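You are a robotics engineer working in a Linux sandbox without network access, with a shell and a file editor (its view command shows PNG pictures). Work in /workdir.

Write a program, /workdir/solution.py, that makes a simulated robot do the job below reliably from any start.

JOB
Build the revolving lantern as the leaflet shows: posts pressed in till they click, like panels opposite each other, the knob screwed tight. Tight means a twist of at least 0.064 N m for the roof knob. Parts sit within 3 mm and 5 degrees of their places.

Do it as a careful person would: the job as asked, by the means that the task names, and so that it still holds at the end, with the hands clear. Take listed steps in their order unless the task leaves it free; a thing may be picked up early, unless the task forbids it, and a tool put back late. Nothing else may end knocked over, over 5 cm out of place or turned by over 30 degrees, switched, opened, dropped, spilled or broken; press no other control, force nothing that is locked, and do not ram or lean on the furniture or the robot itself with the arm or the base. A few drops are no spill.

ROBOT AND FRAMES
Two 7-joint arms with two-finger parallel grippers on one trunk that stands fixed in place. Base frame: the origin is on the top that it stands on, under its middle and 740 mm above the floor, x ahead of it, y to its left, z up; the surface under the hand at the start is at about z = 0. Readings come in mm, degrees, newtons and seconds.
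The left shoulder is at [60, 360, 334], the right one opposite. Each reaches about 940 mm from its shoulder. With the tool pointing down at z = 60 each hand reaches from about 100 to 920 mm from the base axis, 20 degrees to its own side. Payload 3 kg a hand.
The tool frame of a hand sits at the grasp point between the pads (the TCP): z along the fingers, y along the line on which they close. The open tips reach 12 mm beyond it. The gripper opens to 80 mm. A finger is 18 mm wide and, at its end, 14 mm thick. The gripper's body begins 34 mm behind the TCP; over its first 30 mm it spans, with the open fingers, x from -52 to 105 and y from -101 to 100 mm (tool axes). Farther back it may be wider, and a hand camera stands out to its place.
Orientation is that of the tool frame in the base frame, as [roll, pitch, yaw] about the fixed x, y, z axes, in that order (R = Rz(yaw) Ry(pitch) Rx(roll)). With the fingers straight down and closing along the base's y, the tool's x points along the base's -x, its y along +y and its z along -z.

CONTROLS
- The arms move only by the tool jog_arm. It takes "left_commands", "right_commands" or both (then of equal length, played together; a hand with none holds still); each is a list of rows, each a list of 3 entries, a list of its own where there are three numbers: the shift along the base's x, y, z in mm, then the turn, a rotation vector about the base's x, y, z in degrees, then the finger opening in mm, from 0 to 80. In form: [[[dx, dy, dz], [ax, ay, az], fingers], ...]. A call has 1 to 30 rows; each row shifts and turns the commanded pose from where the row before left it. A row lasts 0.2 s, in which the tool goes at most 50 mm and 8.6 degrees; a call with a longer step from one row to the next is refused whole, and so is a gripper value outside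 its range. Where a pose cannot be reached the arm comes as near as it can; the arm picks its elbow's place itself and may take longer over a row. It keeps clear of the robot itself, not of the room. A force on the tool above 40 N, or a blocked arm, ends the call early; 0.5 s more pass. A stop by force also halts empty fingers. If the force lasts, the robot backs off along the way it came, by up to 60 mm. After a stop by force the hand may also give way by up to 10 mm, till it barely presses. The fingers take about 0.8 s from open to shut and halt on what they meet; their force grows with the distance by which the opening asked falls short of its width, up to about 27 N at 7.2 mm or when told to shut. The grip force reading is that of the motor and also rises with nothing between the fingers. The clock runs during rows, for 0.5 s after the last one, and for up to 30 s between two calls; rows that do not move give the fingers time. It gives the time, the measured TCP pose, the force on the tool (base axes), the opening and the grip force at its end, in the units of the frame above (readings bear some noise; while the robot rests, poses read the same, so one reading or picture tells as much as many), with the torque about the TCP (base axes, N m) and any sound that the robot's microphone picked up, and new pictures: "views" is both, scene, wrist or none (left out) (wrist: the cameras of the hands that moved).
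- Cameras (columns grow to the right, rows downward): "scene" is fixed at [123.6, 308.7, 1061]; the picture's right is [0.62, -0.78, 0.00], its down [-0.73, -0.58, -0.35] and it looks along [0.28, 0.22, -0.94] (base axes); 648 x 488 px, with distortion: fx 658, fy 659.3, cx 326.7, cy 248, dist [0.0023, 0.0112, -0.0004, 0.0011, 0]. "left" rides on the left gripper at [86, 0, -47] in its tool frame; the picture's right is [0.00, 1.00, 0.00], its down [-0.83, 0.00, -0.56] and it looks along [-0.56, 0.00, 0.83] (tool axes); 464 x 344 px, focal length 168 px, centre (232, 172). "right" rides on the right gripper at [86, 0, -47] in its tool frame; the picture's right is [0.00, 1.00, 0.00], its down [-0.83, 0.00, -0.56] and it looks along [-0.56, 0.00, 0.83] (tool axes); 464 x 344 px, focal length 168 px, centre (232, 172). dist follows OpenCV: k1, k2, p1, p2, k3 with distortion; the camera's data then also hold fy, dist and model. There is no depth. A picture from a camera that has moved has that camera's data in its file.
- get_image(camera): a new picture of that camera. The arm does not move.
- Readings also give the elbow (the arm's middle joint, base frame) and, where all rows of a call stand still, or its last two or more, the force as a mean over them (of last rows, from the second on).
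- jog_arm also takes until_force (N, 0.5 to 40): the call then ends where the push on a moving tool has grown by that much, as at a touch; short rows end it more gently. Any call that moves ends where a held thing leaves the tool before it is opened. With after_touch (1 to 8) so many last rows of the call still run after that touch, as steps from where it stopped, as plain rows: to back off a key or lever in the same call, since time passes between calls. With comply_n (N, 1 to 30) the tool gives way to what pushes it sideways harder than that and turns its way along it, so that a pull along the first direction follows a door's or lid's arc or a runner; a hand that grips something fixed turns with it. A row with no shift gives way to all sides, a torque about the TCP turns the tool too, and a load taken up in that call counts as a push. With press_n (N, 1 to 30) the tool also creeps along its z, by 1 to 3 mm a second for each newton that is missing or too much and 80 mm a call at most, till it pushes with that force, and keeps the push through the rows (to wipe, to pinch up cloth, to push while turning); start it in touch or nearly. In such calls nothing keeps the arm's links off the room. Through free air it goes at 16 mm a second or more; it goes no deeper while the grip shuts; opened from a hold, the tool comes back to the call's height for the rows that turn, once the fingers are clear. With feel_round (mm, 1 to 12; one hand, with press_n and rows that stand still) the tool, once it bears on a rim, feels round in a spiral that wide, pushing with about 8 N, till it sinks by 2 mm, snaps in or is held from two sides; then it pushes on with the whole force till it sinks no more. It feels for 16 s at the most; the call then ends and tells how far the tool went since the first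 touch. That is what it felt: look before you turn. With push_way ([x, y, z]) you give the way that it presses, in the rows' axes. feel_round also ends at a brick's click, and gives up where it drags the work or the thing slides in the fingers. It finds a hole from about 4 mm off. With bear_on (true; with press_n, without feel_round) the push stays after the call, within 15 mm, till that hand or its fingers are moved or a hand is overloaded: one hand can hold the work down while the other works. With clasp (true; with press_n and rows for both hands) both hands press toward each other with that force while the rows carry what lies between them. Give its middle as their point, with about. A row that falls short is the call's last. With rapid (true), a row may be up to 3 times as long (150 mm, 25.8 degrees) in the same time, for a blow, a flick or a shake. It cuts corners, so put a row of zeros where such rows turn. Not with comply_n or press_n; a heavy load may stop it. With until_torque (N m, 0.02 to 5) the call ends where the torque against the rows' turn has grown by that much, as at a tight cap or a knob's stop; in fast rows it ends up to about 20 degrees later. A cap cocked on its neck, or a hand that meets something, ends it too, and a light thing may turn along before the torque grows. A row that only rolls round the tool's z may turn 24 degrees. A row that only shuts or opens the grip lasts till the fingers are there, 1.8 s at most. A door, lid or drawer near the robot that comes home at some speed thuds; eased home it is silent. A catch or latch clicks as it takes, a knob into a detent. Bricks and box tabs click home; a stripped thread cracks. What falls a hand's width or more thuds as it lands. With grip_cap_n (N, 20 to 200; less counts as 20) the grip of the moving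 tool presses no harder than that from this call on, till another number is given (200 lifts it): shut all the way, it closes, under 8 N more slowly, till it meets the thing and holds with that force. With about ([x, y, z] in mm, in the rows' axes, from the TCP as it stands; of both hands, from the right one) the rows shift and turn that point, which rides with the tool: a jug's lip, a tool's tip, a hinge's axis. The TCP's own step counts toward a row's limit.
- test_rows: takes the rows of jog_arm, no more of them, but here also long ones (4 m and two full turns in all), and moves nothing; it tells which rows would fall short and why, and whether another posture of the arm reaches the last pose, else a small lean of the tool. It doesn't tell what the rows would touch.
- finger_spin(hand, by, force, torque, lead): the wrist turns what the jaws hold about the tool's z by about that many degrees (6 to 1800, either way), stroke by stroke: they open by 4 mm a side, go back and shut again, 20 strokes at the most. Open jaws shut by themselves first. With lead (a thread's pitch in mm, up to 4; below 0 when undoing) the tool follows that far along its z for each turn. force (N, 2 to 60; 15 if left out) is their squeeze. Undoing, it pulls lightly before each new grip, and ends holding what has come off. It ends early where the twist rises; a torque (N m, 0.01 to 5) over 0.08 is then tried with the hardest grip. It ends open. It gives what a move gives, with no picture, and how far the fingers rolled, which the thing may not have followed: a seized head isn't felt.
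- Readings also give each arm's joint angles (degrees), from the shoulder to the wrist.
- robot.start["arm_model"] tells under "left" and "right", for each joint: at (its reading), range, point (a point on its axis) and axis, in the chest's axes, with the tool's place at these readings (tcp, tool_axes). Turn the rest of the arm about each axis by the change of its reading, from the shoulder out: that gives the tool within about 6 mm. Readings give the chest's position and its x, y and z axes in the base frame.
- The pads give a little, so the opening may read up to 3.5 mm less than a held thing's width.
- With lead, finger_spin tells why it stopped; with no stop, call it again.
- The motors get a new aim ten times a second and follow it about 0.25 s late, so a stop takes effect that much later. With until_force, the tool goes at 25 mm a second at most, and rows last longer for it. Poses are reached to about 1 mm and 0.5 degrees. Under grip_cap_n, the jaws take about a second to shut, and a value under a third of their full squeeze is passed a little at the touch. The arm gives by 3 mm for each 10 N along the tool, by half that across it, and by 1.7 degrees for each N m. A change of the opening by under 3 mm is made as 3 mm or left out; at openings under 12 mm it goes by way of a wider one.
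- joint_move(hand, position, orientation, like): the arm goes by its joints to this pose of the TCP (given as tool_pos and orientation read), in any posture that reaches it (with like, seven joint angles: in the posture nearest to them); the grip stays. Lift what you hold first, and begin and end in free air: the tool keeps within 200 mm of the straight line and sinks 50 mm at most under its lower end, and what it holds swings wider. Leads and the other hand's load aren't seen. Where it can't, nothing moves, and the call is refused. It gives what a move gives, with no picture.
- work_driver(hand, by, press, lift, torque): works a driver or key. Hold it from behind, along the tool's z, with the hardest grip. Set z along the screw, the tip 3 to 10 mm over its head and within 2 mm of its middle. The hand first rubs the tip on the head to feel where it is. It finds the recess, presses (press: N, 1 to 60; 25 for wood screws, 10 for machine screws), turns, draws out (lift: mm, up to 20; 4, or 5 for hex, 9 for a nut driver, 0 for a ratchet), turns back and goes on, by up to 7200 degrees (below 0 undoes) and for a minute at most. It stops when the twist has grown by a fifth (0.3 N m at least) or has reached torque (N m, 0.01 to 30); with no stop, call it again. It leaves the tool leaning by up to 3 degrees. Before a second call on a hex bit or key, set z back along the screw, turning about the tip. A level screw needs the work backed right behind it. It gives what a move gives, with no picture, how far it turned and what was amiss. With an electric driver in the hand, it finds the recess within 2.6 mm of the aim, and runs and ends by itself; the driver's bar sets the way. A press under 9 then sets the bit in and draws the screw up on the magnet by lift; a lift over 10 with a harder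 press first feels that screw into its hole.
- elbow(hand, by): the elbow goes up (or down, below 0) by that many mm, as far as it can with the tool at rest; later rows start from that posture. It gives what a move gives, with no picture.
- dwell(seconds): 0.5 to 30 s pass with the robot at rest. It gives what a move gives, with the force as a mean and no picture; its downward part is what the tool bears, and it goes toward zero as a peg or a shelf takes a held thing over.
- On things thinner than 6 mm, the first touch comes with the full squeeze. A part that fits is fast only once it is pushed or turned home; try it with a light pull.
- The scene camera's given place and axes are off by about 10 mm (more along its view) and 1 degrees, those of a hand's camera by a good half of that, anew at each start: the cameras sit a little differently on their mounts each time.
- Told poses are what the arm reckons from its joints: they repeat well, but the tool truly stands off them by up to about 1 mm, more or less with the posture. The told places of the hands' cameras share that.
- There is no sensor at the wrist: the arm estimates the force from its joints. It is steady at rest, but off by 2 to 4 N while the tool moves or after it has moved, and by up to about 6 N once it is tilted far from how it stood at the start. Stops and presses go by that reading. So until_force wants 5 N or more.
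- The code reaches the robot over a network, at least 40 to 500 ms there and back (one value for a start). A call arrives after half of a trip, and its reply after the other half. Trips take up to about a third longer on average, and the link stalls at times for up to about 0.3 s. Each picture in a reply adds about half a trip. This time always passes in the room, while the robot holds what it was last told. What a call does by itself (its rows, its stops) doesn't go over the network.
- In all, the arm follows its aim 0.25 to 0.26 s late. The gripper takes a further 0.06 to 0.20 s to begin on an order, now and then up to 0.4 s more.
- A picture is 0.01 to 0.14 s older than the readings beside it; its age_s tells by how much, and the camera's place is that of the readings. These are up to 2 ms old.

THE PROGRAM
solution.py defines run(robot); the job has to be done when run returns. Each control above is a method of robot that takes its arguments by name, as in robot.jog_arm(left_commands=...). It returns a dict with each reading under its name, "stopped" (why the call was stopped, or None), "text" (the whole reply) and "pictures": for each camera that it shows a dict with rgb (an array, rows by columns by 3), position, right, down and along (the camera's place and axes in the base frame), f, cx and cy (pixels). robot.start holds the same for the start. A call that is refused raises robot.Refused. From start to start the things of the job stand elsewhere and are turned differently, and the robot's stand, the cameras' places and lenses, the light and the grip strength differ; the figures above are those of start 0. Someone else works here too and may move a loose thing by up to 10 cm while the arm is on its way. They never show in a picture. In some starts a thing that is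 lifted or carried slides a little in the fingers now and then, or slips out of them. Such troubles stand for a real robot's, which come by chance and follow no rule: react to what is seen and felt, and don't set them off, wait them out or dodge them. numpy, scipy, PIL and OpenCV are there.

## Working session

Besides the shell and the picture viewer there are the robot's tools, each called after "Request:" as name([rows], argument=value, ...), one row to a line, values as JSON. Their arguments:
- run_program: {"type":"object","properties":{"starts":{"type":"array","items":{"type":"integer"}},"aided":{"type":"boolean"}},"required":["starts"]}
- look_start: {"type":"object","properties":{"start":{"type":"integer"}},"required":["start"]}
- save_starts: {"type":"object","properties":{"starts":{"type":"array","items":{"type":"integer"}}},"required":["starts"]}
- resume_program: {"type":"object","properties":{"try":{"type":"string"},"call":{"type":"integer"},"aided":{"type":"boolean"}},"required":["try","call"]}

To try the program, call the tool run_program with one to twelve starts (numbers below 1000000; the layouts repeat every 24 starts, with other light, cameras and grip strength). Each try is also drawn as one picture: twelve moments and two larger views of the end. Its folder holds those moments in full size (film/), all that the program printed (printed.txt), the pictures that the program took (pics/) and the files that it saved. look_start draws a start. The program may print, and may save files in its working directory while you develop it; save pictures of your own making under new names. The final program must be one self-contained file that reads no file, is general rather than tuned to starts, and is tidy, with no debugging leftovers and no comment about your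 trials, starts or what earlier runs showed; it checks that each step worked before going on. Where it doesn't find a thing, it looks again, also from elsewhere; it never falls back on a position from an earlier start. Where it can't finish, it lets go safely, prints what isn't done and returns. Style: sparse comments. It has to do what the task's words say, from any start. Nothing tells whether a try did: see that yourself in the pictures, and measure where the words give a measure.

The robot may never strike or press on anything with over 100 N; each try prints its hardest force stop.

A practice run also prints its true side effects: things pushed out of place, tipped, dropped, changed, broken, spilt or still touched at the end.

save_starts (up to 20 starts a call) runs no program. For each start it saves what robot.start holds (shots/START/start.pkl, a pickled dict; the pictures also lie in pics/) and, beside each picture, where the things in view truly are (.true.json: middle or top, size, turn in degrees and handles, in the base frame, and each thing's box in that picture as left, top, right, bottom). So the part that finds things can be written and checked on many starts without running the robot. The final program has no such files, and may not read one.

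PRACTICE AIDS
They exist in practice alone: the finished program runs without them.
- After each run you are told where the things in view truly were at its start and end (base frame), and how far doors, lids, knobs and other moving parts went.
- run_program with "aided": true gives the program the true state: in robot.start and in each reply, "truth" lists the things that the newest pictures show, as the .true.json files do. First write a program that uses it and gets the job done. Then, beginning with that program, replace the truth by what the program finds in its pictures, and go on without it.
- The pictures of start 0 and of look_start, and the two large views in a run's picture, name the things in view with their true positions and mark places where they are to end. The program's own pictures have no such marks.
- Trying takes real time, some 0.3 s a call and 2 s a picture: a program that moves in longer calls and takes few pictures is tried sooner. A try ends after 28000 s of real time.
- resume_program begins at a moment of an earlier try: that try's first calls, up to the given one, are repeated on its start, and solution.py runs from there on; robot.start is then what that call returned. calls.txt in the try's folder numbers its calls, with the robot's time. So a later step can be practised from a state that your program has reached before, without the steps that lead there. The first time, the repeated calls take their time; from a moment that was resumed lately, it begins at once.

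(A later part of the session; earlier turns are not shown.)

```bash
cd /workdir; cat src/a_geom.py src/b_vision.py src/c_parts.py
```

```text
"""Builds the revolving lantern with two arms, guided by the hand cameras and by touch."""
import functools
import itertools

import cv2
import numpy as np
from scipy.spatial.transform import Rotation

UP = np.array([0.0, 0.0, 1.0])
HANDS = ("left", "right")


# ---------------------------------------------------------------- geometry

def turn(vector):
    return Rotation.from_rotvec(np.radians(np.asarray(vector, float))).as_matrix()


def turn_of(matrix):
    return np.degrees(Rotation.from_matrix(matrix[:3, :3]).as_rotvec())


def pose(position=(0, 0, 0), rotation=None):
    result = np.eye(4)
    result[:3, 3] = position
    if rotation is not None:
        result[:3, :3] = rotation
    return result


def flat(x=0.0, y=0.0, z=0.0, yaw=0.0):
    return pose((x, y, z), turn((0, 0, yaw)))


def nudge(six):
    return pose(six[:3], turn(six[3:6]))


def moved(frame, shift):
    return pose(frame[:3, 3] + shift, frame[:3, :3])


def swayed(frame, six, pivot=(0, 0, 0)):
    """The frame shifted and turned along the room's axes, about a point of its own."""
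    axes = turn(six[3:6]) @ frame[:3, :3]
    return pose(apply(frame, pivot) + six[:3] - axes @ pivot, axes)


def inverse(frame):
    return pose(-frame[:3, :3].T @ frame[:3, 3], frame[:3, :3].T)


def apply(frame, points):
    return np.asarray(points, float) @ frame[:3, :3].T + frame[:3, 3]


def unit(vectors):
    vectors = np.asarray(vectors, float)
    return vectors / np.maximum(np.linalg.norm(vectors, axis=-1, keepdims=True), 1e-9)


def wrap(angle, period=360.0):
    return (angle + period / 2) % period - period / 2


def yaw_of(frame):
    return np.degrees(np.arctan2(frame[1, 0], frame[0, 0]))


def lean_of(frame):
    return np.degrees(np.arccos(np.clip(frame[2, 2], -1, 1)))


def downward(yaw, tilt=0.0):
    """Tool axes with the hand camera facing `yaw` and the fingers tipped that way by `tilt`."""
    return turn((0, 0, yaw)) @ turn((0, -tilt, 0)) @ np.diag([-1.0, 1.0, -1.0])


def apart(a, b):
    return np.linalg.norm(a[:3, 3] - b[:3, 3])


def stride(a, b, step, swing):
    """The shift and the turn of the equal steps from one pose to another, and their number."""
    shift, twist = (b - a)[:3, 3], turn_of(b[:3, :3] @ a[:3, :3].T)
    count = int(max(1, np.ceil(np.linalg.norm(shift) / step), np.ceil(np.linalg.norm(twist) / swing)))
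    return shift / count, twist / count, count


# ---------------------------------------------------------------- pictures and edge fitting

# How the log colour changes across an edge, towards its marked side.
ANY, DARK, LIGHT, RED, GREEN, BRASS, WHITE = range(7)
CONTRASTS = np.array([(0, 0, 0), (-0.33, -0.33, -0.33), (0.33, 0.33, 0.33), (1, -1, 0),
                      (-1, 1, 0), (0.5, 0.5, -1), (-1, 0, 1)])


class View:
    def __init__(self, picture, hand, tool, gap):
        self.rgb = np.asarray(picture["rgb"], np.float32)
        axes = np.column_stack([picture["right"], picture["down"], picture["along"]])
        self.told = pose(picture["position"], Rotation.from_matrix(axes).as_matrix())
        self.camera = self.told
        self.focal = np.array([picture["f"], picture.get("fy", picture["f"])], float)
        self.centre = np.array([picture["cx"], picture["cy"]], float) - 0.5
        self.dist = np.asarray(picture.get("dist", np.zeros(5)), float)
        self.hand, self.tool, self.gap, self.fingers = hand, tool, gap, fingers(gap)

    def project(self, points, camera=None):
        local = apply(inverse(self.camera if camera is None else camera), points)
        xy = local[..., :2] / np.maximum(local[..., 2:], 1e-3)
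        r2 = np.minimum((xy ** 2).sum(-1, keepdims=True), 4.0)
        return xy * (1 + r2 * (self.dist[0] + r2 * self.dist[1])) * self.focal + self.centre

    def inside(self, pixels, margin=2.0):
        size = np.array(self.rgb.shape[1::-1]) - 1
        return ((pixels >= margin) & (pixels <= size - margin)).all(-1)

    def sample(self, pixels, image=None):
        grid = np.clip(pixels, -10, 2000).astype(np.float32)
        image = self.rgb if image is None else image
        return cv2.remap(image, grid, None, cv2.INTER_LINEAR, borderMode=cv2.BORDER_REPLICATE)


class Shape:
    """A rigid part: sampled edges, turned surfaces and the convex solids that hide things."""

    def __init__(self):
        self.edges = np.zeros((0, 10))
        self.cones = []
        self.solids = []

    def add(self, points, along, side, kind):
        rows = [np.broadcast_to(part, points.shape) for part in (points, along, side)]
        self.edges = np.vstack([self.edges, np.column_stack(rows + [np.full(len(points), kind)])])

    def line(self, a, b, side=(0, 0, 0), kind=ANY, count=12):
        a, b = np.asarray(a, float), np.asarray(b, float)
        self.add(a + np.linspace(0.14, 0.86, count)[:, None] * (b - a) if count < 6 else
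                 a + np.linspace(0.05, 0.95, count)[:, None] * (b - a), unit(b - a), side, kind)

    def square(self, half, z, kind=ANY, count=16, at=(0, 0), inward=True):
        for k in range(4):
            frame = flat(*at, z, 90 * k)
            a, b = apply(frame, [(half, -half, 0), (half, half, 0)])
            self.line(a, b, frame[:3, 0] * (-1 if inward else 1), kind, count)

    def ring(self, radius, z, kind=ANY, count=24, at=(0, 0), side=None):
        angle = np.arange(count) * 2 * np.pi / count
        out = np.column_stack([np.cos(angle), np.sin(angle), 0 * angle])
        self.add(out * radius + (*at, z), np.cross(UP, out), -out if side is None else side, kind)

    def block(self, low, high, frame=np.eye(4)):
        normals = np.vstack([frame[:3, :3].T, -frame[:3, :3].T])
        self.solids.append((normals, np.concatenate([high, np.negative(low)]) + normals @ frame[:3, 3]))

    def cone(self, r0, z0, r1, z1, kind=ANY, count=6, at=(0, 0), sides=12):
        angle = np.arange(sides) * 2 * np.pi / sides
        slope = (r1 - r0) / (z1 - z0)
        normals = np.column_stack([np.cos(angle), np.sin(angle), np.full(sides, -slope)])
        shrink = np.cos(np.pi / sides) if sides > 4 else 1.0
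        offsets = (r0 - slope * z0) - (1 - shrink) * max(r0, r1) + normals[:, :2] @ at
        scale = np.hypot(1, slope)
        self.solids.append((np.vstack([normals / scale, UP, -UP]), np.append(offsets / scale, [z1, -z0])))
        if count:
            self.cones.append((r0, z0, r1, z1, kind, count, np.array([*at, 0.0])))

    def outline(self, eye):
        """All edges as seen from `eye`, the outlines of the turned surfaces included."""
        rows = [self.edges]
        for r0, z0, r1, z1, kind, count, at in self.cones:
            d = eye - at
            cosine = (r0 + (r1 - r0) * (d[2] - z0) / (z1 - z0)) / max(np.hypot(d[0], d[1]), 1e-6)
            for sign in (-1, 1):
                angle = np.arctan2(d[1], d[0]) + sign * np.arccos(np.clip(cosine, -1, 1))
                out = np.array([np.cos(angle), np.sin(angle), 0.0])
                a, b = at + out * r0 + UP * z0, at + out * r1 + UP * z1
                block = np.zeros((count, 10))
                block[:, :3] = a + np.linspace(0.15, 0.85, count)[:, None] * (b - a)
                block[:, 3:6] = unit(b - a) if abs(cosine) < 0.95 else 0.0
                block[:, 6:9], block[:, 9] = -out, kind
                rows.append(block)
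        return np.vstack(rows)

    def hides(self, frame, eye, points, grow=-0.3):
        back = inverse(frame)
        eye, points = apply(back, eye), apply(back, points)
        hidden = np.zeros(len(points), bool)
        for normals, offsets in self.solids:
            room = offsets + grow - normals @ eye
            rate = (points - eye) @ normals.T
            cross = room / np.where(np.abs(rate) < 1e-9, 1e-9, rate)
            enter = np.where(rate < 0, cross, 0).max(1)
            leave = np.where(rate >= 0, cross, 1).min(1)
            hidden |= np.maximum(enter, 0) < np.minimum(leave, 1)
        return hidden


def fingers(gap):
    shape = Shape()
    for side in (-1, 1):
        for inner, outer, z0, z1 in ((1, 14, -6, 9.5), (8, 22, -16, -6), (10, 27, -70, -16)):
            ys = sorted([side * (gap / 2 + inner), side * (gap / 2 + outer)])
            shape.block((-9, ys[0], z0), (9, ys[1], z1))
    shape.block((-30, -105, -90), (30, 105, -36))
    return shape


class Sight:
    """The edges of one part that one picture should show."""

    def __init__(self, view, camera, shape, frame, others=()):
        self.view = view
        eye = camera[:3, 3]
        edges = shape.outline(apply(inverse(frame), eye))
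        points = apply(frame, edges[:, :3])
        pixels = view.project(points, camera)
        along = view.project(apply(frame, edges[:, :3] + 0.1 * edges[:, 3:6]), camera) - pixels
        side = view.project(apply(frame, edges[:, :3] + 0.1 * edges[:, 6:9]), camera) - pixels
        depth = (points - eye) @ camera[:3, 2]
        keep = view.inside(pixels, 3) & (depth > 20)
        keep &= np.linalg.norm(along, axis=1) * depth > 0.015 * view.focal[0]
        keep &= ~shape.hides(frame, eye, points)
        for other, where in others:
            keep &= ~other.hides(where, eye, points - 2.0 * unit(points - eye), 0.7)
        if shape.solids:
            keep &= ~view.fingers.hides(view.tool, eye, points - 2.0 * unit(points - eye), 0.6)
        normal = unit(along[:, ::-1] * (1, -1))
        normal *= np.where((normal * side).sum(1) < 0, -1, 1)[:, None]
        self.keep, self.points, self.pixels = keep, edges[keep, :3], pixels[keep]
        self.normal, self.kinds = normal[keep], edges[keep, 9].astype(int)

    def profile(self, reach):
        """Edge strength across each edge point, in half pixels out to `reach`."""
        steps = np.arange(-2 * reach - 4, 2 * reach + 5) * 0.5
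        line = self.pixels[:, None] + steps[None, :, None] * self.normal[:, None]
        tangent = self.normal[:, None, ::-1] * (1, -1)
        colours = sum(self.view.sample(line + k * tangent) for k in (-0.8, 0, 0.8)) / 3
        slope = np.linalg.norm(colours[:, 5:-3] + colours[:, 6:-2] - colours[:, 3:-5] - colours[:, 2:-6], axis=2)
        change = np.log(colours[:, 7:-1] + 12) - np.log(colours[:, 1:-7] + 12)
        agree = np.einsum("nkc,nc->nk", change, CONTRASTS[self.kinds])
        gate = np.where(self.kinds[:, None] == ANY, 1.0, np.clip((agree - 0.01) / 0.07, 0, 1))
        gate = gate * self.view.inside(line[:, 4:-4], 1)
        return slope / 2, gate

    def measure(self, reach):
        """Up to three picture edges for each point: offsets along its normal, and weights."""
        slope, gate = self.profile(reach)
        left, mid, right = slope[:, :-2], slope[:, 1:-1], slope[:, 2:]
        near = cv2.dilate(slope.astype(np.float32), np.ones((1, 7), np.uint8))[:, 1:-1]
        worth = np.where((mid >= left) & (mid > right) & (mid > 0.55 * near), mid * gate[:, 1:-1], 0)
        where = np.arange(mid.shape[1]) + 1 + 0.5 * (left - right) / np.minimum(left - 2 * mid + right, -1e-6)
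        best = np.argsort(-worth, axis=1)[:, :3]
        worth = np.take_along_axis(worth, best, 1)
        self.offsets = np.take_along_axis(where, best, 1) * 0.5 - reach
        self.weights = np.clip((worth - 6) / 22, 0, 1) * (worth > 0.3 * worth[:, :1])


def fit(layout, spread, reaches=(6, 4, 2, 2), start=None):
    """Fits the parameters of `layout` to the pictures; gives them and the shares met of all edges and of the level ones."""
    spread = np.asarray(spread, float)
    x = np.zeros(len(spread)) if start is None else np.array(start, float)
    for reach in reaches:
        sights = [Sight(*entry) for entry in layout(x)]
        if sum(len(s.points) for s in sights) < 8:
            return x, 0.0, 0.0
        used = [i for i, s in enumerate(sights) if len(s.points)]
        for i in used:
            sights[i].measure(reach)

        def shifts(values):
            entries = layout(values)
            return np.concatenate([
                ((sights[i].view.project(apply(entries[i][3], sights[i].points), entries[i][1])
                  - sights[i].pixels) * sights[i].normal).sum(1) for i in used])

        slopes = np.column_stack([shifts(x + step) / 0.01 for step in np.eye(len(x)) * 0.01])
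        offsets = np.vstack([sights[i].offsets for i in used])
        weights = np.vstack([sights[i].weights for i in used])
        change = np.zeros(len(x))
        for width in np.geomspace(reach * 0.6, reach * 0.25, 5):
            miss = offsets - (slopes @ change)[:, None]
            votes = weights * np.exp(-0.5 * (miss / width) ** 2)
            pick = votes.argmax(1)[:, None]
            weight = np.take_along_axis(votes, pick, 1)[:, 0] / 0.6 ** 2
            normal = slopes.T @ (slopes * weight[:, None]) + np.diag(spread ** -2.0)
            target = np.take_along_axis(offsets, pick, 1)[:, 0]
            change = np.linalg.solve(normal, slopes.T @ (weight * target) - x / spread ** 2)
        x = x + change
    met = ((np.abs(miss) < 0.9) & (weights > 0.15)).any(1)
    level = np.concatenate([np.abs(sights[i].normal[:, 1]) > 0.6 for i in used])
    source = np.concatenate([np.full(len(sights[i].points), id(sights[i].view)) for i in used])
    shares = [met[source == key].mean() for key in set(source) if (source == key).mean() > 0.08]
    return x, float(min(np.mean(shares), min(shares) + 0.1)), float(met[level].sum() / max(level.sum(), 4))


# ---------------------------------------------------------------- the kit (mm; each part's origin is its foot)

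BASE_TOP, SOCKET = 22.0, 54.0
CORNERS = [(SOCKET, SOCKET), (-SOCKET, SOCKET), (-SOCKET, -SOCKET), (SOCKET, -SOCKET)]
RACK_PITCH, PANEL_PITCH = 45.0, 40.0
RODS, SLIM = ("post", "spindle"), ("post", "spindle", "panel")


def base_shape():
    shape = Shape()
    shape.square(68, 22, ANY, 20)
    shape.square(70, 0, RED, 10)
    shape.ring(18.6, 22, ANY, 24)
    for corner in CORNERS:
        shape.square(5.6, 22, DARK, 4, corner)
    shape.block((-68, -68, 0), (68, 68, 22))
    shape.block((-70, -70, 0), (70, 70, 4))
    return shape


def lamp_shape():
    shape = Shape()
    shape.cone(18, 0, 18, 21.6, WHITE, 6)
    shape.ring(17.9, 21.6, LIGHT, 32)
    shape.ring(18, 0, WHITE, 24)
    shape.ring(5.2, 21.6, DARK, 16)
    return shape


def spindle_shape():
    shape = Shape()
    for r0, z0, r1, z1, count in ((3, 1.5, 3, 21, 5), (6.8, 23, 6.8, 36, 5), (6.8, 36, 5, 41.1, 2), (2.9, 42, 2.9, 85, 14),
                                  (5.35, 85, 5.35, 88.3, 0), (2, 88.3, 2, 99.2, 4), (2, 99.2, 0.6, 104, 2)):
        shape.cone(r0, z0, r1, z1, BRASS, count)
    shape.ring(5.35, 88.3, ANY, 12)
    shape.ring(5, 41.1, ANY, 10)
    shape.ring(6.8, 23.2, BRASS, 12)
    return shape


def drum_shape():
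    shape = Shape()
    shape.cone(28, 0.2, 28, 49.8, ANY, 8)
    shape.cone(21, 50, 21, 55, count=0)
    shape.cone(6, 55, 6, 58, count=0)
    shape.ring(28, 49.8, LIGHT, 32)
    shape.ring(28, 0.2, ANY, 32, side=UP)
    shape.ring(26.2, 0.4, DARK, 24)
    shape.cone(28, 0.2, 28, 3, count=0, sides=36)
    shape.ring(6.05, 58, ANY, 16)
    shape.ring(2.1, 58, DARK, 8)
    return shape


def post_shape():
    shape = Shape()
    for k in range(4):
        x, y = flat(yaw=90 * k)[:3, :2].T
        for side in (-y, y):
            groove, corner = 9.05 * x + 2.05 * side, 9.05 * (x + side)
            mouth = 7.8 * x + 3.7 * side + 122.9 * UP
            shape.line(groove + 21 * UP, groove + 119.8 * UP, -side, DARK, 12)
            shape.line(groove + 13 * UP, corner + 13 * UP, count=3)
            shape.line(groove + 119.8 * UP, corner + 119.8 * UP, count=3)
            shape.line(mouth, 7.8 * (x + side) + 122.9 * UP, count=3)
            shape.line(groove + 119.8 * UP, mouth, count=2)
            shape.line(mouth, mouth - 3.4 * x, -side, DARK, 3)
        shape.line(9.05 * (x + y) + 119.8 * UP, 7.8 * (x + y) + 122.9 * UP, count=2)
        shape.line(9.05 * (x + y) + 13 * UP, 9.05 * (x + y) + 119.8 * UP, count=12)
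        shape.line(4.5 * (x - y), 4.5 * (x + y), count=4)
        shape.line(5.5 * (x + y) + 2 * UP, 5.5 * (x + y) + 13 * UP, count=3)
        shape.block((3.4, 3.4, 119.8), (8, 8, 122.9), flat(yaw=90 * k))
    shape.block((-9, -9, 13), (9, 9, 119.8))
    shape.block((-4.5, -4.5, 0), (4.5, 4.5, 13))
    shape.cone(4.15, 122.9, 4.15, 133.7, ANY, 4)
    shape.cone(4.15, 133.7, 2.25, 137, ANY, 2)
    shape.ring(2.25, 137, ANY, 10)
    return shape


def panel_shape():
    shape = Shape()
    for y in (-1.5, 1.5):
        corners = [(-49, y, 0), (49, y, 0), (49, y, 108), (-49, y, 108)]
        for a, b in zip(corners, corners[1:] + corners[:1]):
            shape.line(a, b, count=14)
    for x, z in itertools.product((-49, 49), (0, 108)):
        shape.line((x, -1.5, z), (x, 1.5, z), count=3)
    shape.block((-49, -1.5, 0), (49, 1.5, 108))
    return shape


def frame_shape():
    shape = Shape()
    for z, count in ((11, 20), (0, 10)):
        shape.square(68, z, ANY if z else RED, count)
        shape.square(40, z, ANY if z else RED, count * 2 // 3, inward=False)
    for k, corner in enumerate(CORNERS):
        shape.ring(4.45, 11, ANY, 10, corner)
        shape.block((40, -68, 0), (68, 68, 11), flat(yaw=90 * k))
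    return shape


def roof_shape():
    shape = Shape()
    shape.square(66, 17, ANY, 20)
    shape.square(66, 13, GREEN, 10)
    shape.block((-66, -66, 13), (66, 66, 17))
    shape.block((-39, -39, 0), (39, 39, 13))
    shape.cone(66, 17, 40, 24, count=0, sides=4)
    shape.cone(40, 24, 9, 43, count=0, sides=4)
    shape.cone(10.9, 44, 10.9, 61, ANY, 4)
    shape.ring(10.9, 61, ANY, 20)
    shape.cone(2.8, 61, 2.8, 71, BRASS, 3)
    shape.ring(2.1, 72, ANY, 8)
    return shape


def knob_shape():
    shape = Shape()
    for r0, z0, r1, z1, count in ((13, 0, 12.8, 17, 8), (12, 17.3, 5.5, 21, 2), (5.5, 21, 7.7, 27, 3),
                                  (7.7, 27, 4.7, 32, 3), (4.7, 32, 0.6, 36, 3)):
        shape.cone(r0, z0, r1, z1, BRASS, count)
    shape.ring(13, 0, ANY, 24)
    shape.ring(12.3, 17.3, ANY, 24)
    shape.ring(3.2, 0, DARK, 10)
    return shape


def slab_shape(x, y, height):
    shape = Shape()
    for z in (0, height):
        corners = [(-x, -y, z), (x, -y, z), (x, y, z), (-x, y, z)]
        for a, b in zip(corners, corners[1:] + corners[:1]):
            shape.line(a, b, count=int(np.linalg.norm(np.subtract(a, b)) / 10) + 2)
    shape.block((-x, -y, 0), (x, y, height))
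    return shape


SHAPES = {"base": base_shape(), "lamp": lamp_shape(), "spindle": spindle_shape(), "drum": drum_shape(),
          "post": post_shape(), "panel": panel_shape(), "frame": frame_shape(), "roof": roof_shape(),
          "knob": knob_shape(), "rack": slab_shape(112, 22, 19), "stand": slab_shape(40, 75, 22)}


# The share of its edges that a picture shows of a thing whose place is right.
FAIR = {"base": 0.7, "lamp": 0.7, "spindle": 0.7, "drum": 0.62, "post": 0.68, "panel": 0.68, "frame": 0.7,
        "roof": 0.62, "knob": 0.62}
MIDDLE = {"lamp": 11.0, "spindle": 52.0, "drum": 28.0, "post": 68.0, "panel": 54.0, "frame": 6.0, "roof": 20.0, "knob": 12.0}


class Thing:
    """A part with its frame in the room; `slot` is its frame in its holder's, `seat` that in the base's once it is fitted."""

    def __init__(self, kind, frame=None, colour=None, holder=None, slot=None):
        self.kind, self.frame, self.colour, self.holder, self.slot = kind, frame, colour, holder, slot
        self.shape, self.grip, self.seat = SHAPES[kind], kind, None

    @property
    def place(self):
        return self.frame[:3, 3]

    @property
    def fallen(self):
        return lean_of(self.frame) > 15

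    def points(self, frame):
        return apply(frame, self.shape.outline(np.array([500.0, 0, 0]))[::3, :3])


def refine(kind, frame, views, others, shift, reaches):
    """Fits a thing that rests near `frame` to the views."""
    fallen = lean_of(frame) > 15
    slim = kind in SLIM and not fallen
    pivot = (0, 0, MIDDLE.get(kind, 0) * fallen)
    lean = 2.0 if slim or fallen else 0.05
    spread = (shift, shift, 0.6 if fallen else 0.25, lean, lean, 10.0 if fallen else max(shift, 1))

    def layout(x):
        return [(view, view.camera, SHAPES[kind], swayed(frame, x, pivot), others) for view in views]

    x, share, level = fit(layout, spread, reaches)
    if slim and shift > 1.5:
        along = unit((frame - views[-1].camera)[:2, 3])
        starts = [x + np.append(step * along, np.zeros(4)) for step in (-5, -2.5, 2.5, 5)]
        if kind == "panel":
            starts += [np.append(np.zeros(3), frame[:3, :3] @ (lean, 0, yaw)) for lean in (-5, 0, 5) for yaw in (-4, 0, 4)]
        tries = [fit(layout, spread, (3, 2, 2), start) for start in starts]
        x, share, _ = max([(x, share, level + 0.08)] + tries, key=lambda entry: entry[1] + entry[2])
    return x, share, layout


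def refine_group(parts, frame, views, others, spread, pivot=(0, 0, 0), reaches=(5, 3, 2, 2)):
    """Fits parts (shape, seat) that move as one; gives the share of edges met and their frame."""
    hiders = [others + [(shape, frame @ seat) for shape, seat in parts[:k] + parts[k + 1:]] for k in range(len(parts))]

    def layout(x):
        where = swayed(frame, x, pivot)
        return [(view, view.camera, shape, where @ seat, hider) for view in views for (shape, seat), hider in zip(parts, hiders)]

    x, share, _ = fit(layout, spread, reaches)
    return share, swayed(frame, x, pivot)


def panel_ends(view, held):
    """For a held panel, which is seen edge on: its lower near and upper far corner, and how well the picture
    supports each row as the place of either."""
    corners = np.array([(49, 0, 0), (49, 0, 108), (-49, 0, 108)]) * (np.sign(held[0, 0]), 1, 1)
    foot, knee, tail = view.project(apply(view.tool @ held, corners))
    steps, supports = np.arange(-32, 24, 0.5), []
    for end in (foot, tail):
        way = unit(end - knee)
        line = end + steps[:, None] * way + np.array([-4.5, -0.7, 0, 0.7, 4.5])[:, None, None] * way[::-1] * (1, -1)
        colours = np.log(view.sample(line) + 12)
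        change = colours - np.median(colours[2, :12], axis=0)
        unlike = np.linalg.norm(change - 0.6 * change.mean(2, keepdims=True), axis=2)
        middle, beside = unlike[1:4].min(0), unlike[[0, 4]].mean(0)
        support = 0.5 * np.cumsum(np.clip((0.62 * beside - middle) / (0.2 * beside + 0.02), -1, 1))
        order = np.argsort(line[2, :, 1])
        supports.append((line[2, order, 1], support[order]))
    return corners[[0, 2]], supports
```

```bash
cd /workdir; ./mk e9; cat src/d_arm.py src/e_space.py; cat dev/dlib.py
```

```text
# ---------------------------------------------------------------- arms

MOUNT = np.array([86.0, 0.0, -47.0])
MOUNT_AXES = turn((0, -34.24, 0)) @ turn((0, 0, 90))
HAND_CORNERS = np.array([(x, y, z) for z in (-42, -85) for x, y in
                         ((110, 0), (-54, 0), (22, 102), (22, -102), (-22, 102), (-22, -102))])


class Failed(Exception):
    pass


class Setback(Failed):
    """Something went wrong that another try may mend."""


class Blocked(Setback):
    pass


class Lost(Setback):
    def __init__(self, thing, how):
        super().__init__("the %s %s" % (thing.kind, how))
        self.thing = thing


class Arm:
    def __init__(self, robot, hand):
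        self.robot, self.hand, self.reading = robot, hand, robot.start
        model = robot.start["arm_model"][hand]
        self.axes = unit(model["axis"])
        self.points = np.array(model["point"]) + robot.start["chest position"]
        self.rest = np.array(model["at"])
        self.limits = np.array(model["range"])
        axes = Rotation.from_matrix(np.transpose(model["tool_axes"])).as_matrix()
        self.rest_tool = pose(np.add(model["tcp"], robot.start["chest position"]), axes)
        self.shoulder = self.points[0]
        self.sense = np.sign(self.axes[0, 2])
        self.opening = 80.0
        self.refusal = None
        self.lens = np.zeros(6)

    @property
    def tool(self):
        angles = self.reading[self.hand + "_orientation"]
        return pose(self.reading[self.hand + "_tool_pos"], Rotation.from_euler("xyz", angles, degrees=True).as_matrix())

    @property
    def gap(self):
        return self.reading[self.hand + "_finger_gap"]

    @property
    def force(self):
        return np.array(self.reading[self.hand + "_wrist_force"])

    @property
    def joints(self):
        return np.array(self.reading[self.hand + "_joint angles"])

    @property
    def heard(self):
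        return any(word in line for line in self.reading["text"].split("\n") if line.startswith("heard")
                   for word in ("snap", "click"))

    def chain(self, joints):
        """Tool poses and each joint's axis and point, for many sets of joint angles."""
        frames = np.tile(np.eye(4), (len(joints), 1, 1))
        axes, points = [], []
        for axis, point, angle in zip(self.axes, self.points, np.radians(joints - self.rest).T):
            axes.append(frames[:, :3, :3] @ axis)
            points.append(frames[:, :3, :3] @ point + frames[:, :3, 3])
            link = np.tile(np.eye(4), (len(joints), 1, 1))
            link[:, :3, :3] = Rotation.from_rotvec(angle[:, None] * axis).as_matrix()
            link[:, :3, 3] = point - link[:, :3, :3] @ point
            frames = frames @ link
        return frames @ self.rest_tool, np.stack(axes, 1), np.stack(points, 1)

    def bearing(self, position):
        offset = np.asarray(position)[..., :2] - self.shoulder[:2]
        return np.degrees(np.arctan2(offset[..., 1], offset[..., 0])), np.linalg.norm(offset, axis=-1)

    def solve(self, tools):
        """Elbow-up joint angles for many tool poses, and how far each falls short."""
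        tools = np.asarray(tools)
        heading = self.bearing(tools[:, :3, 3] - 200 * tools[:, :3, 2])[0]
        yaw = np.degrees(np.arctan2(-tools[:, 0, 1], tools[:, 1, 1]))
        joints = np.tile([0.0, 15.0, 0.0, 115.0, 0.0, 50.0, 0.0], (len(tools), 1))
        joints[:, 0] = self.sense * heading
        joints[:, 6] = wrap(self.sense * (heading - yaw) + 45) - 45
        for _ in range(30):
            reached, axes, points = self.chain(joints)
            twist = Rotation.from_matrix(tools[:, :3, :3] @ reached[:, :3, :3].transpose(0, 2, 1)).as_rotvec()
            error = np.hstack([(tools - reached)[:, :3, 3], 300 * twist])
            slopes = np.concatenate([np.cross(axes, reached[:, None, :3, 3] - points), 300 * axes], 2)
            slopes[:, 2] = 0
            step = np.linalg.solve(slopes @ slopes.transpose(0, 2, 1) + 150 * np.eye(7), slopes @ error[..., None])[..., 0]
            joints += np.degrees(step) / np.maximum(1, np.abs(step).max(1, keepdims=True) / 0.3)
            joints[:, 3] = np.clip(joints[:, 3], 30, 200)
        return joints, np.linalg.norm(error, axis=1)

    def strain(self, tools):
        """Zero for an easy pose; grows near the arm's limits and the robot's body, and is 20 or more beyond them."""
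        tools = np.asarray(tools)
        joints, short = self.solve(tools)
        low = (np.array([-140, -180, -1, 50, -80, -10, -145]) - joints) / np.array([15, 20, 1, 16, 50, 18, 43])
        high = (joints - np.array([140, 75, 1, 159, 80, 150, 55])) / np.array([15, 20, 1, 12, 50, 18, 43])
        high[:, 3] = np.minimum(high[:, 3], 1.24)
        over = np.maximum(np.maximum(low, high), 0)
        wrist = tools[:, :3, 3] - 210 * tools[:, :3, 2]
        corners = HAND_CORNERS @ tools[:, :3, :3].transpose(0, 2, 1) + tools[:, None, :3, 3]
        near = [(350 - np.linalg.norm(wrist - self.shoulder, axis=1)) / 72,
                (np.where(corners[..., 2] < 160, 106, 85) - self.bearing(corners)[1]).max(1) / 18]
        column = self.shoulder[:2] * (1, -1)
        near.append((210 - np.linalg.norm(wrist[:, :2] - column, axis=1)) / 26)
        near.append((130 - np.linalg.norm(corners[..., :2] - column, axis=2).min(1)) / 20)
        near.append((85 - np.linalg.norm(corners[..., :2], axis=2).min(1)) / 30)
        near.append((170 - np.linalg.norm(wrist[:, :2], axis=1)) / 40)
        over = np.column_stack([over, np.maximum(np.transpose(near), 0)])
        beyond = (over[:, :-4] > 1.25).any(1) | (over > 2.2).any(1)
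        return (over ** 2).sum(1) * 2.5 + 20 * beyond + np.minimum(short / 2, 50) * (short > 2)

    def rows(self, tools, start=None, step=45.0, swing=8.0):
        rows, last = [], self.tool if start is None else start
        for tool in tools:
            shift, twist, count = stride(last, tool, step, swing)
            rows += [[shift.tolist(), twist.tolist(), float(self.opening)]] * count
            last = tool
        return rows

    def rest_rows(self, count):
        return [[[0.0] * 3, [0.0] * 3, float(self.opening)]] * count

    def call(self, name, **arguments):
        self.reading = getattr(self.robot, name)(**arguments)
        return self.reading

    def jog(self, rows, look=False, **options):
        """Plays the rows; true if all of them ran without a stop."""
        for first in range(0, len(rows), 30):
            if look and first + 30 >= len(rows):
                options["views"] = "wrist"
            self.call("jog_arm", **{self.hand + "_commands": rows[first:first + 30]}, **options)
            if self.reading["stopped"] or "out of reach" in self.reading["text"]:
                return False
        return True

    def go(self, *tools, step=45.0, swing=8.0, rest=0, look=False, **options):
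        return self.jog(self.rows(tools, None, step, swing) + self.rest_rows(rest + look), look, **options)

    def grip(self, opening, **options):
        self.opening = float(np.clip(opening, 0, 80))
        return self.jog(self.rest_rows(2), **options)

    def view(self):
        picture = self.reading.get("pictures", {}).get(self.hand)
        if picture is None:
            picture = self.robot.get_image(camera=self.hand)["pictures"][self.hand]
        view = View(picture, self.hand, self.tool, self.gap)
        view.told = pose(apply(self.tool, MOUNT), view.told[:3, :3])
        view.camera = view.told @ nudge(self.lens)
        return view

    def arc(self, start, goal, height, reach):
        """Poses from over the start to over the goal: round the shoulder, within `reach` and without winding the wrist up."""
        (a0, r0), (a1, r1) = self.bearing(start[:3, 3]), self.bearing(goal[:3, 3])
        yaws, leans = [], []
        for tool, angle in ((start, a0), (goal, a1)):
            yaw = np.degrees(np.arctan2(-tool[0, 1], tool[1, 1]))
            yaws.append(angle - self.sense * (wrap(self.sense * (angle - yaw) + 45) - 45))
            leans.append(turn_of(downward(yaw).T @ tool[:3, :3]))
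        z0, z1 = max(start[2, 3], height), max(goal[2, 3], height)
        count = int(max(1, np.ceil(abs(a1 - a0) / 20), np.ceil(abs(yaws[1] - yaws[0]) / 40)))
        tools = []
        for t in np.linspace(0, 1, count + 1):
            angle, radius = np.radians(a0 + t * (a1 - a0)), r0 + t * (r1 - r0)
            radius += (np.clip(radius, 380, reach) - radius) * min(1, 2.5 * min(t, 1 - t)) * min(1, abs(a1 - a0) / 40)
            x, y = self.shoulder[:2] + radius * np.array([np.cos(angle), np.sin(angle)])
            axes = downward(yaws[0] + t * (yaws[1] - yaws[0])) @ turn(leans[0] + t * (leans[1] - leans[0]))
            tools.append(pose((x, y, z0 + t * (z1 - z0)), axes))
        return tools

    def reaches(self, tools):
        try:
            reply = self.robot.test_rows(**{self.hand + "_commands": self.rows(tools, None, 2000, 170)})
        except self.robot.Refused:
            return False
        self.refusal = reply["text"][:200]
        return "every row is in reach" in reply["text"]

    def swing(self, tool):
        angles = Rotation.from_matrix(tool[:3, :3]).as_euler("xyz", degrees=True)
        try:
            self.call("joint_move", hand=self.hand, position=tool[:3, 3].tolist(), orientation=angles.tolist(),
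                      like=self.solve([tool])[0][0].tolist())
        except self.robot.Refused:
            raise Blocked("the %s hand has no way to %s" % (self.hand, tool[:3, 3].round()))

    def elbows(self):
        """Where the elbow is, and where it would be in the plain posture."""
        return self.chain(np.vstack([self.joints, self.solve([self.tool])[0]]))[2][:, 3]

    def swivel(self):
        return float(np.linalg.norm(np.subtract(*self.elbows())))

    def raise_elbow(self):
        now, plain = self.elbows()
        if np.linalg.norm(plain - now) > 70 and plain[2] > now[2] + 3:
            self.call("elbow", hand=self.hand, by=float(plain[2] - now[2]))


# ---------------------------------------------------------------- free space

CELL = 4.0
NOTHING = np.zeros((0, 3))
GRID = np.stack(np.meshgrid(np.arange(-120, 800, CELL), np.arange(-480, 1000, CELL), indexing="ij"), -1)


def lift(points, z):
    return np.concatenate([points, np.full(points.shape[:-1] + (1,), float(z))], -1)


def cells(points):
    index = np.round((points[..., :2] - GRID[0, 0]) / CELL).astype(int)
    return np.clip(index[..., 0], 0, GRID.shape[0] - 1), np.clip(index[..., 1], 0, GRID.shape[1] - 1)


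def disc(radius):
    size = 2 * int(round(radius / CELL)) + 1
    return cv2.getStructuringElement(cv2.MORPH_ELLIPSE, (size, size))


def box_points(low, high, pitch=7.0):
    axes = [np.linspace(a, b, int(np.ceil((b - a) / pitch)) + 1) for a, b in zip(low, high)]
    points = np.stack(np.meshgrid(*axes), -1).reshape(-1, 3)
    return points[(np.isclose(points, low) | np.isclose(points, high)).any(1)]


HAND_BODY = np.vstack([box_points((-23, -103, -100), (23, 103, -33), 9), box_points((-54, -18, -88), (-24, 18, -40)),
                       box_points((72, -15, -88), (111, 15, -44)), box_points((24, -5, -100), (76, 5, -70), 10),
                       box_points((-30, -104, -160), (30, -40, -104), 15),
                       [turn((0, 0, yaw)) @ (min(30 - z / 7, 52), 0, z) for yaw in range(0, 360, 15) for z in range(-220, -100, 13)]])


def finger_points(gap):
    one = np.vstack([box_points((-9, gap / 2, -12), (9, gap / 2 + 16, 12)),
                     box_points((-10, gap / 2 + 8, -33), (10, gap / 2 + 27, -24))])
    return np.vstack([one, one * (1, -1, 1)])


def hand_points(tools, gap, carried=NOTHING):
    tools = np.asarray(tools)
    return np.vstack([HAND_BODY, finger_points(gap), carried]) @ tools[:, :3, :3].transpose(0, 2, 1) + tools[:, None, :3, 3]


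def least_height(tilt):
    """How low the tool can go over the table at that tilt."""
    z = hand_points([pose(rotation=downward(0, tilt))], 0)[0, :, 2]
    return max(5 - z[:len(HAND_BODY)].min(), 1 - z.min())


def height_map(things):
    heights = np.zeros(GRID.shape[:2], np.float32)
    for shape, frame in things:
        (i0, i1), (j0, j1) = cells(frame[:3, 3] + np.array([[-150], [150]]))
        local = apply(inverse(frame), lift(GRID[i0:i1, j0:j1], 0))
        for normals, offsets in shape.solids:
            rate = normals @ frame[2, :3]
            room = offsets + 0.5 * CELL * np.sqrt(np.maximum(1 - rate ** 2, 0)) - local @ normals.T
            cross = room / np.where(np.abs(rate) < 1e-6, 1e-6, rate)
            top = np.where(rate > -1e-6, cross, 1e4).min(-1)
            foot = np.where(rate > -1e-6, -1e4, cross).max(-1)
            heights[i0:i1, j0:j1] = np.maximum(heights[i0:i1, j0:j1], np.where(top > foot, top, 0))
    return heights


class Space:
    """Tells how near a hand comes to what stands on the table."""

    MARGINS = ((0, 60.0), (4, 5.0), (8, 1.5), (16, 0.6), (28, 0.25))

    def __init__(self, heights, clutter):
        self.levels = [cv2.dilate(heights, disc(margin)) for margin, _ in self.MARGINS]
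        self.clutter = [cv2.dilate(clutter, disc(margin)) for margin in (0, 16)]

    def headroom(self, route, gap, carried):
        """The height to which the route has to be raised to pass over everything."""
        tools = route[:1]
        for a, b in zip(route, route[1:]):
            shift, twist, count = stride(a, b, 20, 10)
            tools += [swayed(a, k * np.append(shift, twist)) for k in range(1, count + 1)]
        world = hand_points(tools, gap, carried)
        short = (np.maximum(self.levels[3], self.clutter[1])[cells(world)] + 14 - world[..., 2]).max(1)
        return np.where(short > 0, np.array(tools)[:, 2, 3] + short, 0).max()

    def cost(self, arm, tools, gap, carried=NOTHING):
        world = hand_points(tools, gap, carried)
        wrist = arm.chain(arm.solve(tools)[0])[2][:, 5]
        ball = 68 * unit(box_points((-1, -1, -1), (1, 1, 0), 0.4))
        world = np.concatenate([wrist[:, None] + ball, world], 1)
        body = np.arange(world.shape[1]) < len(ball) + len(HAND_BODY)
        where, z = cells(world), world[..., 2]
        cost = sum(np.minimum((z < heights[where]).sum(1) / 4.0, 1.0) * price for heights, price in zip(self.clutter, (20, 4)))
        for (margin, price), heights in zip(self.MARGINS, self.levels):
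            cost += price * (z < heights[where] + np.where(body, min(2 + margin / 2, 7), -4)).any(1)
        return cost + 60 * (z.min(1) < -1.5)

import pickle, traceback, time
np.set_printoptions(precision=2, suppress=True, linewidth=190)
NAMES={'lantern base':'base','round lamp':'lamp','brass spindle':'spindle','picture drum':'drum','top frame':'frame','lantern roof':'roof','grooved post':'post','roof knob':'knob','red lantern panel':'panel','yellow lantern panel':'panel'}
class Logged:
    LOG=[]; VIEWS=[]; TEXT=[]
    def note(self,*words,arm=None,entries=None,**data):
        s=' '.join(('%.2f'%w if isinstance(w,float) else str(w)) for w in words)
        if arm is not None:
            r=arm.reading; extra=[l for l in r['text'].split('\n') if l.strip() and not l.startswith(('clock','left_','right_','chest','left joints','right joints','stops so'))]
            s+=' %s t%.0f %s F%s M%s gap %.1f/%.0f %s'%(arm.hand[0],r['clock'],arm.tool[:3,3].round(1),arm.force,r[arm.hand+'_moment'],arm.gap,r[arm.hand+'_grasp_force'],' | '.join(extra)[:260])
        if entries is not None:
            names={id(v):k for k,v in SHAPES.items()}; E=[]
            for e in entries:
                if not any(e[0] is v for v in self.VIEWS): self.VIEWS.append(e[0])
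                E.append(([e[0] is v for v in self.VIEWS].index(True),e[1],names.get(id(e[2])),e[3],[(names.get(id(a)),b) for a,b in e[4]]))
            s='#%d '%len(self.LOG)+s; self.LOG.append(E)
        self.TEXT.append(s); open('notes.txt','a').write(s+'\n')
    def dump(self):
        V=[dict(v.__dict__,rgb=v.rgb.astype(np.uint8),fingers=None) for v in self.VIEWS]
        pickle.dump((V,self.LOG),open('log.pkl','wb'))
    def truth(self,arm,*kinds,near=None):
        for t in arm.reading.get('truth',[]):
            if NAMES.get(t['name']) in kinds and (near is None or np.hypot(*(np.array(t['centre'][:2])-near[:2]))<110): self.note('    truth',t['name'],t['centre'],t['yaw'],t['tilt'],t['foot_top_z'])
    def check(self,load):
        h={'lamp':12,'spindle':52,'drum':29,'post':68.5,'panel':54,'frame':5.5,'roof':36,'knob':18}[load.thing.kind]; c=apply(load.frame,(0,0,h))
        for t in load.arm.reading.get('truth',[]):
            if NAMES.get(t['name'])==load.thing.kind and np.linalg.norm(c-t['centre'])<30: self.note('    err',load.thing.kind,((t['centre']-c)@load.arm.tool[:3,:3]).round(1),'tilt',t['tilt'],'%.1f'%lean_of(load.frame))
    def from_truth(self,tr):
        T=[]
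        for t in tr:
            k=NAMES.get(t['name']); c=t['centre']
            if not k:
                if 'leaflet' in t['name']:
                    loc=apply(inverse(flat(c[0],c[1],0,t['yaw'])),lift(GRID,0)); m=(abs(loc[...,0])<210)&(abs(loc[...,1])<97)
                    self.clutter[m]=np.maximum(self.clutter[m],np.minimum((loc[...,1][m]+97)*1.9,265))
                elif 'hold' not in t['name']:
                    loc=apply(inverse(flat(c[0],c[1],0,t['yaw'])),lift(GRID,0)); m=(abs(loc[...,0])<t['size'][0]/2+2)&(abs(loc[...,1])<t['size'][1]/2+2)
                    self.clutter[m]=np.maximum(self.clutter[m],t['foot_top_z'][1])
                continue
            F=flat(c[0],c[1],t['foot_top_z'][0],t['yaw'])
            if k=='knob': F=flat(c[0],c[1],13,t['yaw'])@pose((0,0,0),turn((0,90,0)))@pose((0,0,-18))
            T.append(Thing(k,F,t['name'].split()[0] if k=='panel' else None))
        P=sorted([t for t in T if t.kind=='post'],key=lambda t:t.place[0]); T.append(Thing('rack',flat(*P[1].place[:2],0,yaw_of(P[1].frame)+90)))
        P=[t for t in T if t.kind=='panel']; T.append(Thing('stand',flat(*np.mean([p.place[:2] for p in P],0),0,yaw_of(P[0].frame))))
        self.things=T; self.base=[t for t in T if t.kind=='base'][0]
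        self.table=(GRID[...,1]<max(t.place[1] for t in T)+70)&(GRID[...,0]<700)
    def compare(self):
        for t in self.robot.start.get('truth',[]):
            k=NAMES.get(t['name']); C=[u for u in self.things if u.kind==k and (u.colour or '') in t['name']]
            if C:
                d=min(np.hypot(*(apply(u.frame,(0,0,18))-t['centre'])[:2]) for u in C)
                if d>4: self.note('    OFF',t['name'],'%.0f'%d)
        pickle.dump(self.robot.start.get('truth',[]),open('truth.pkl','wb'))
```

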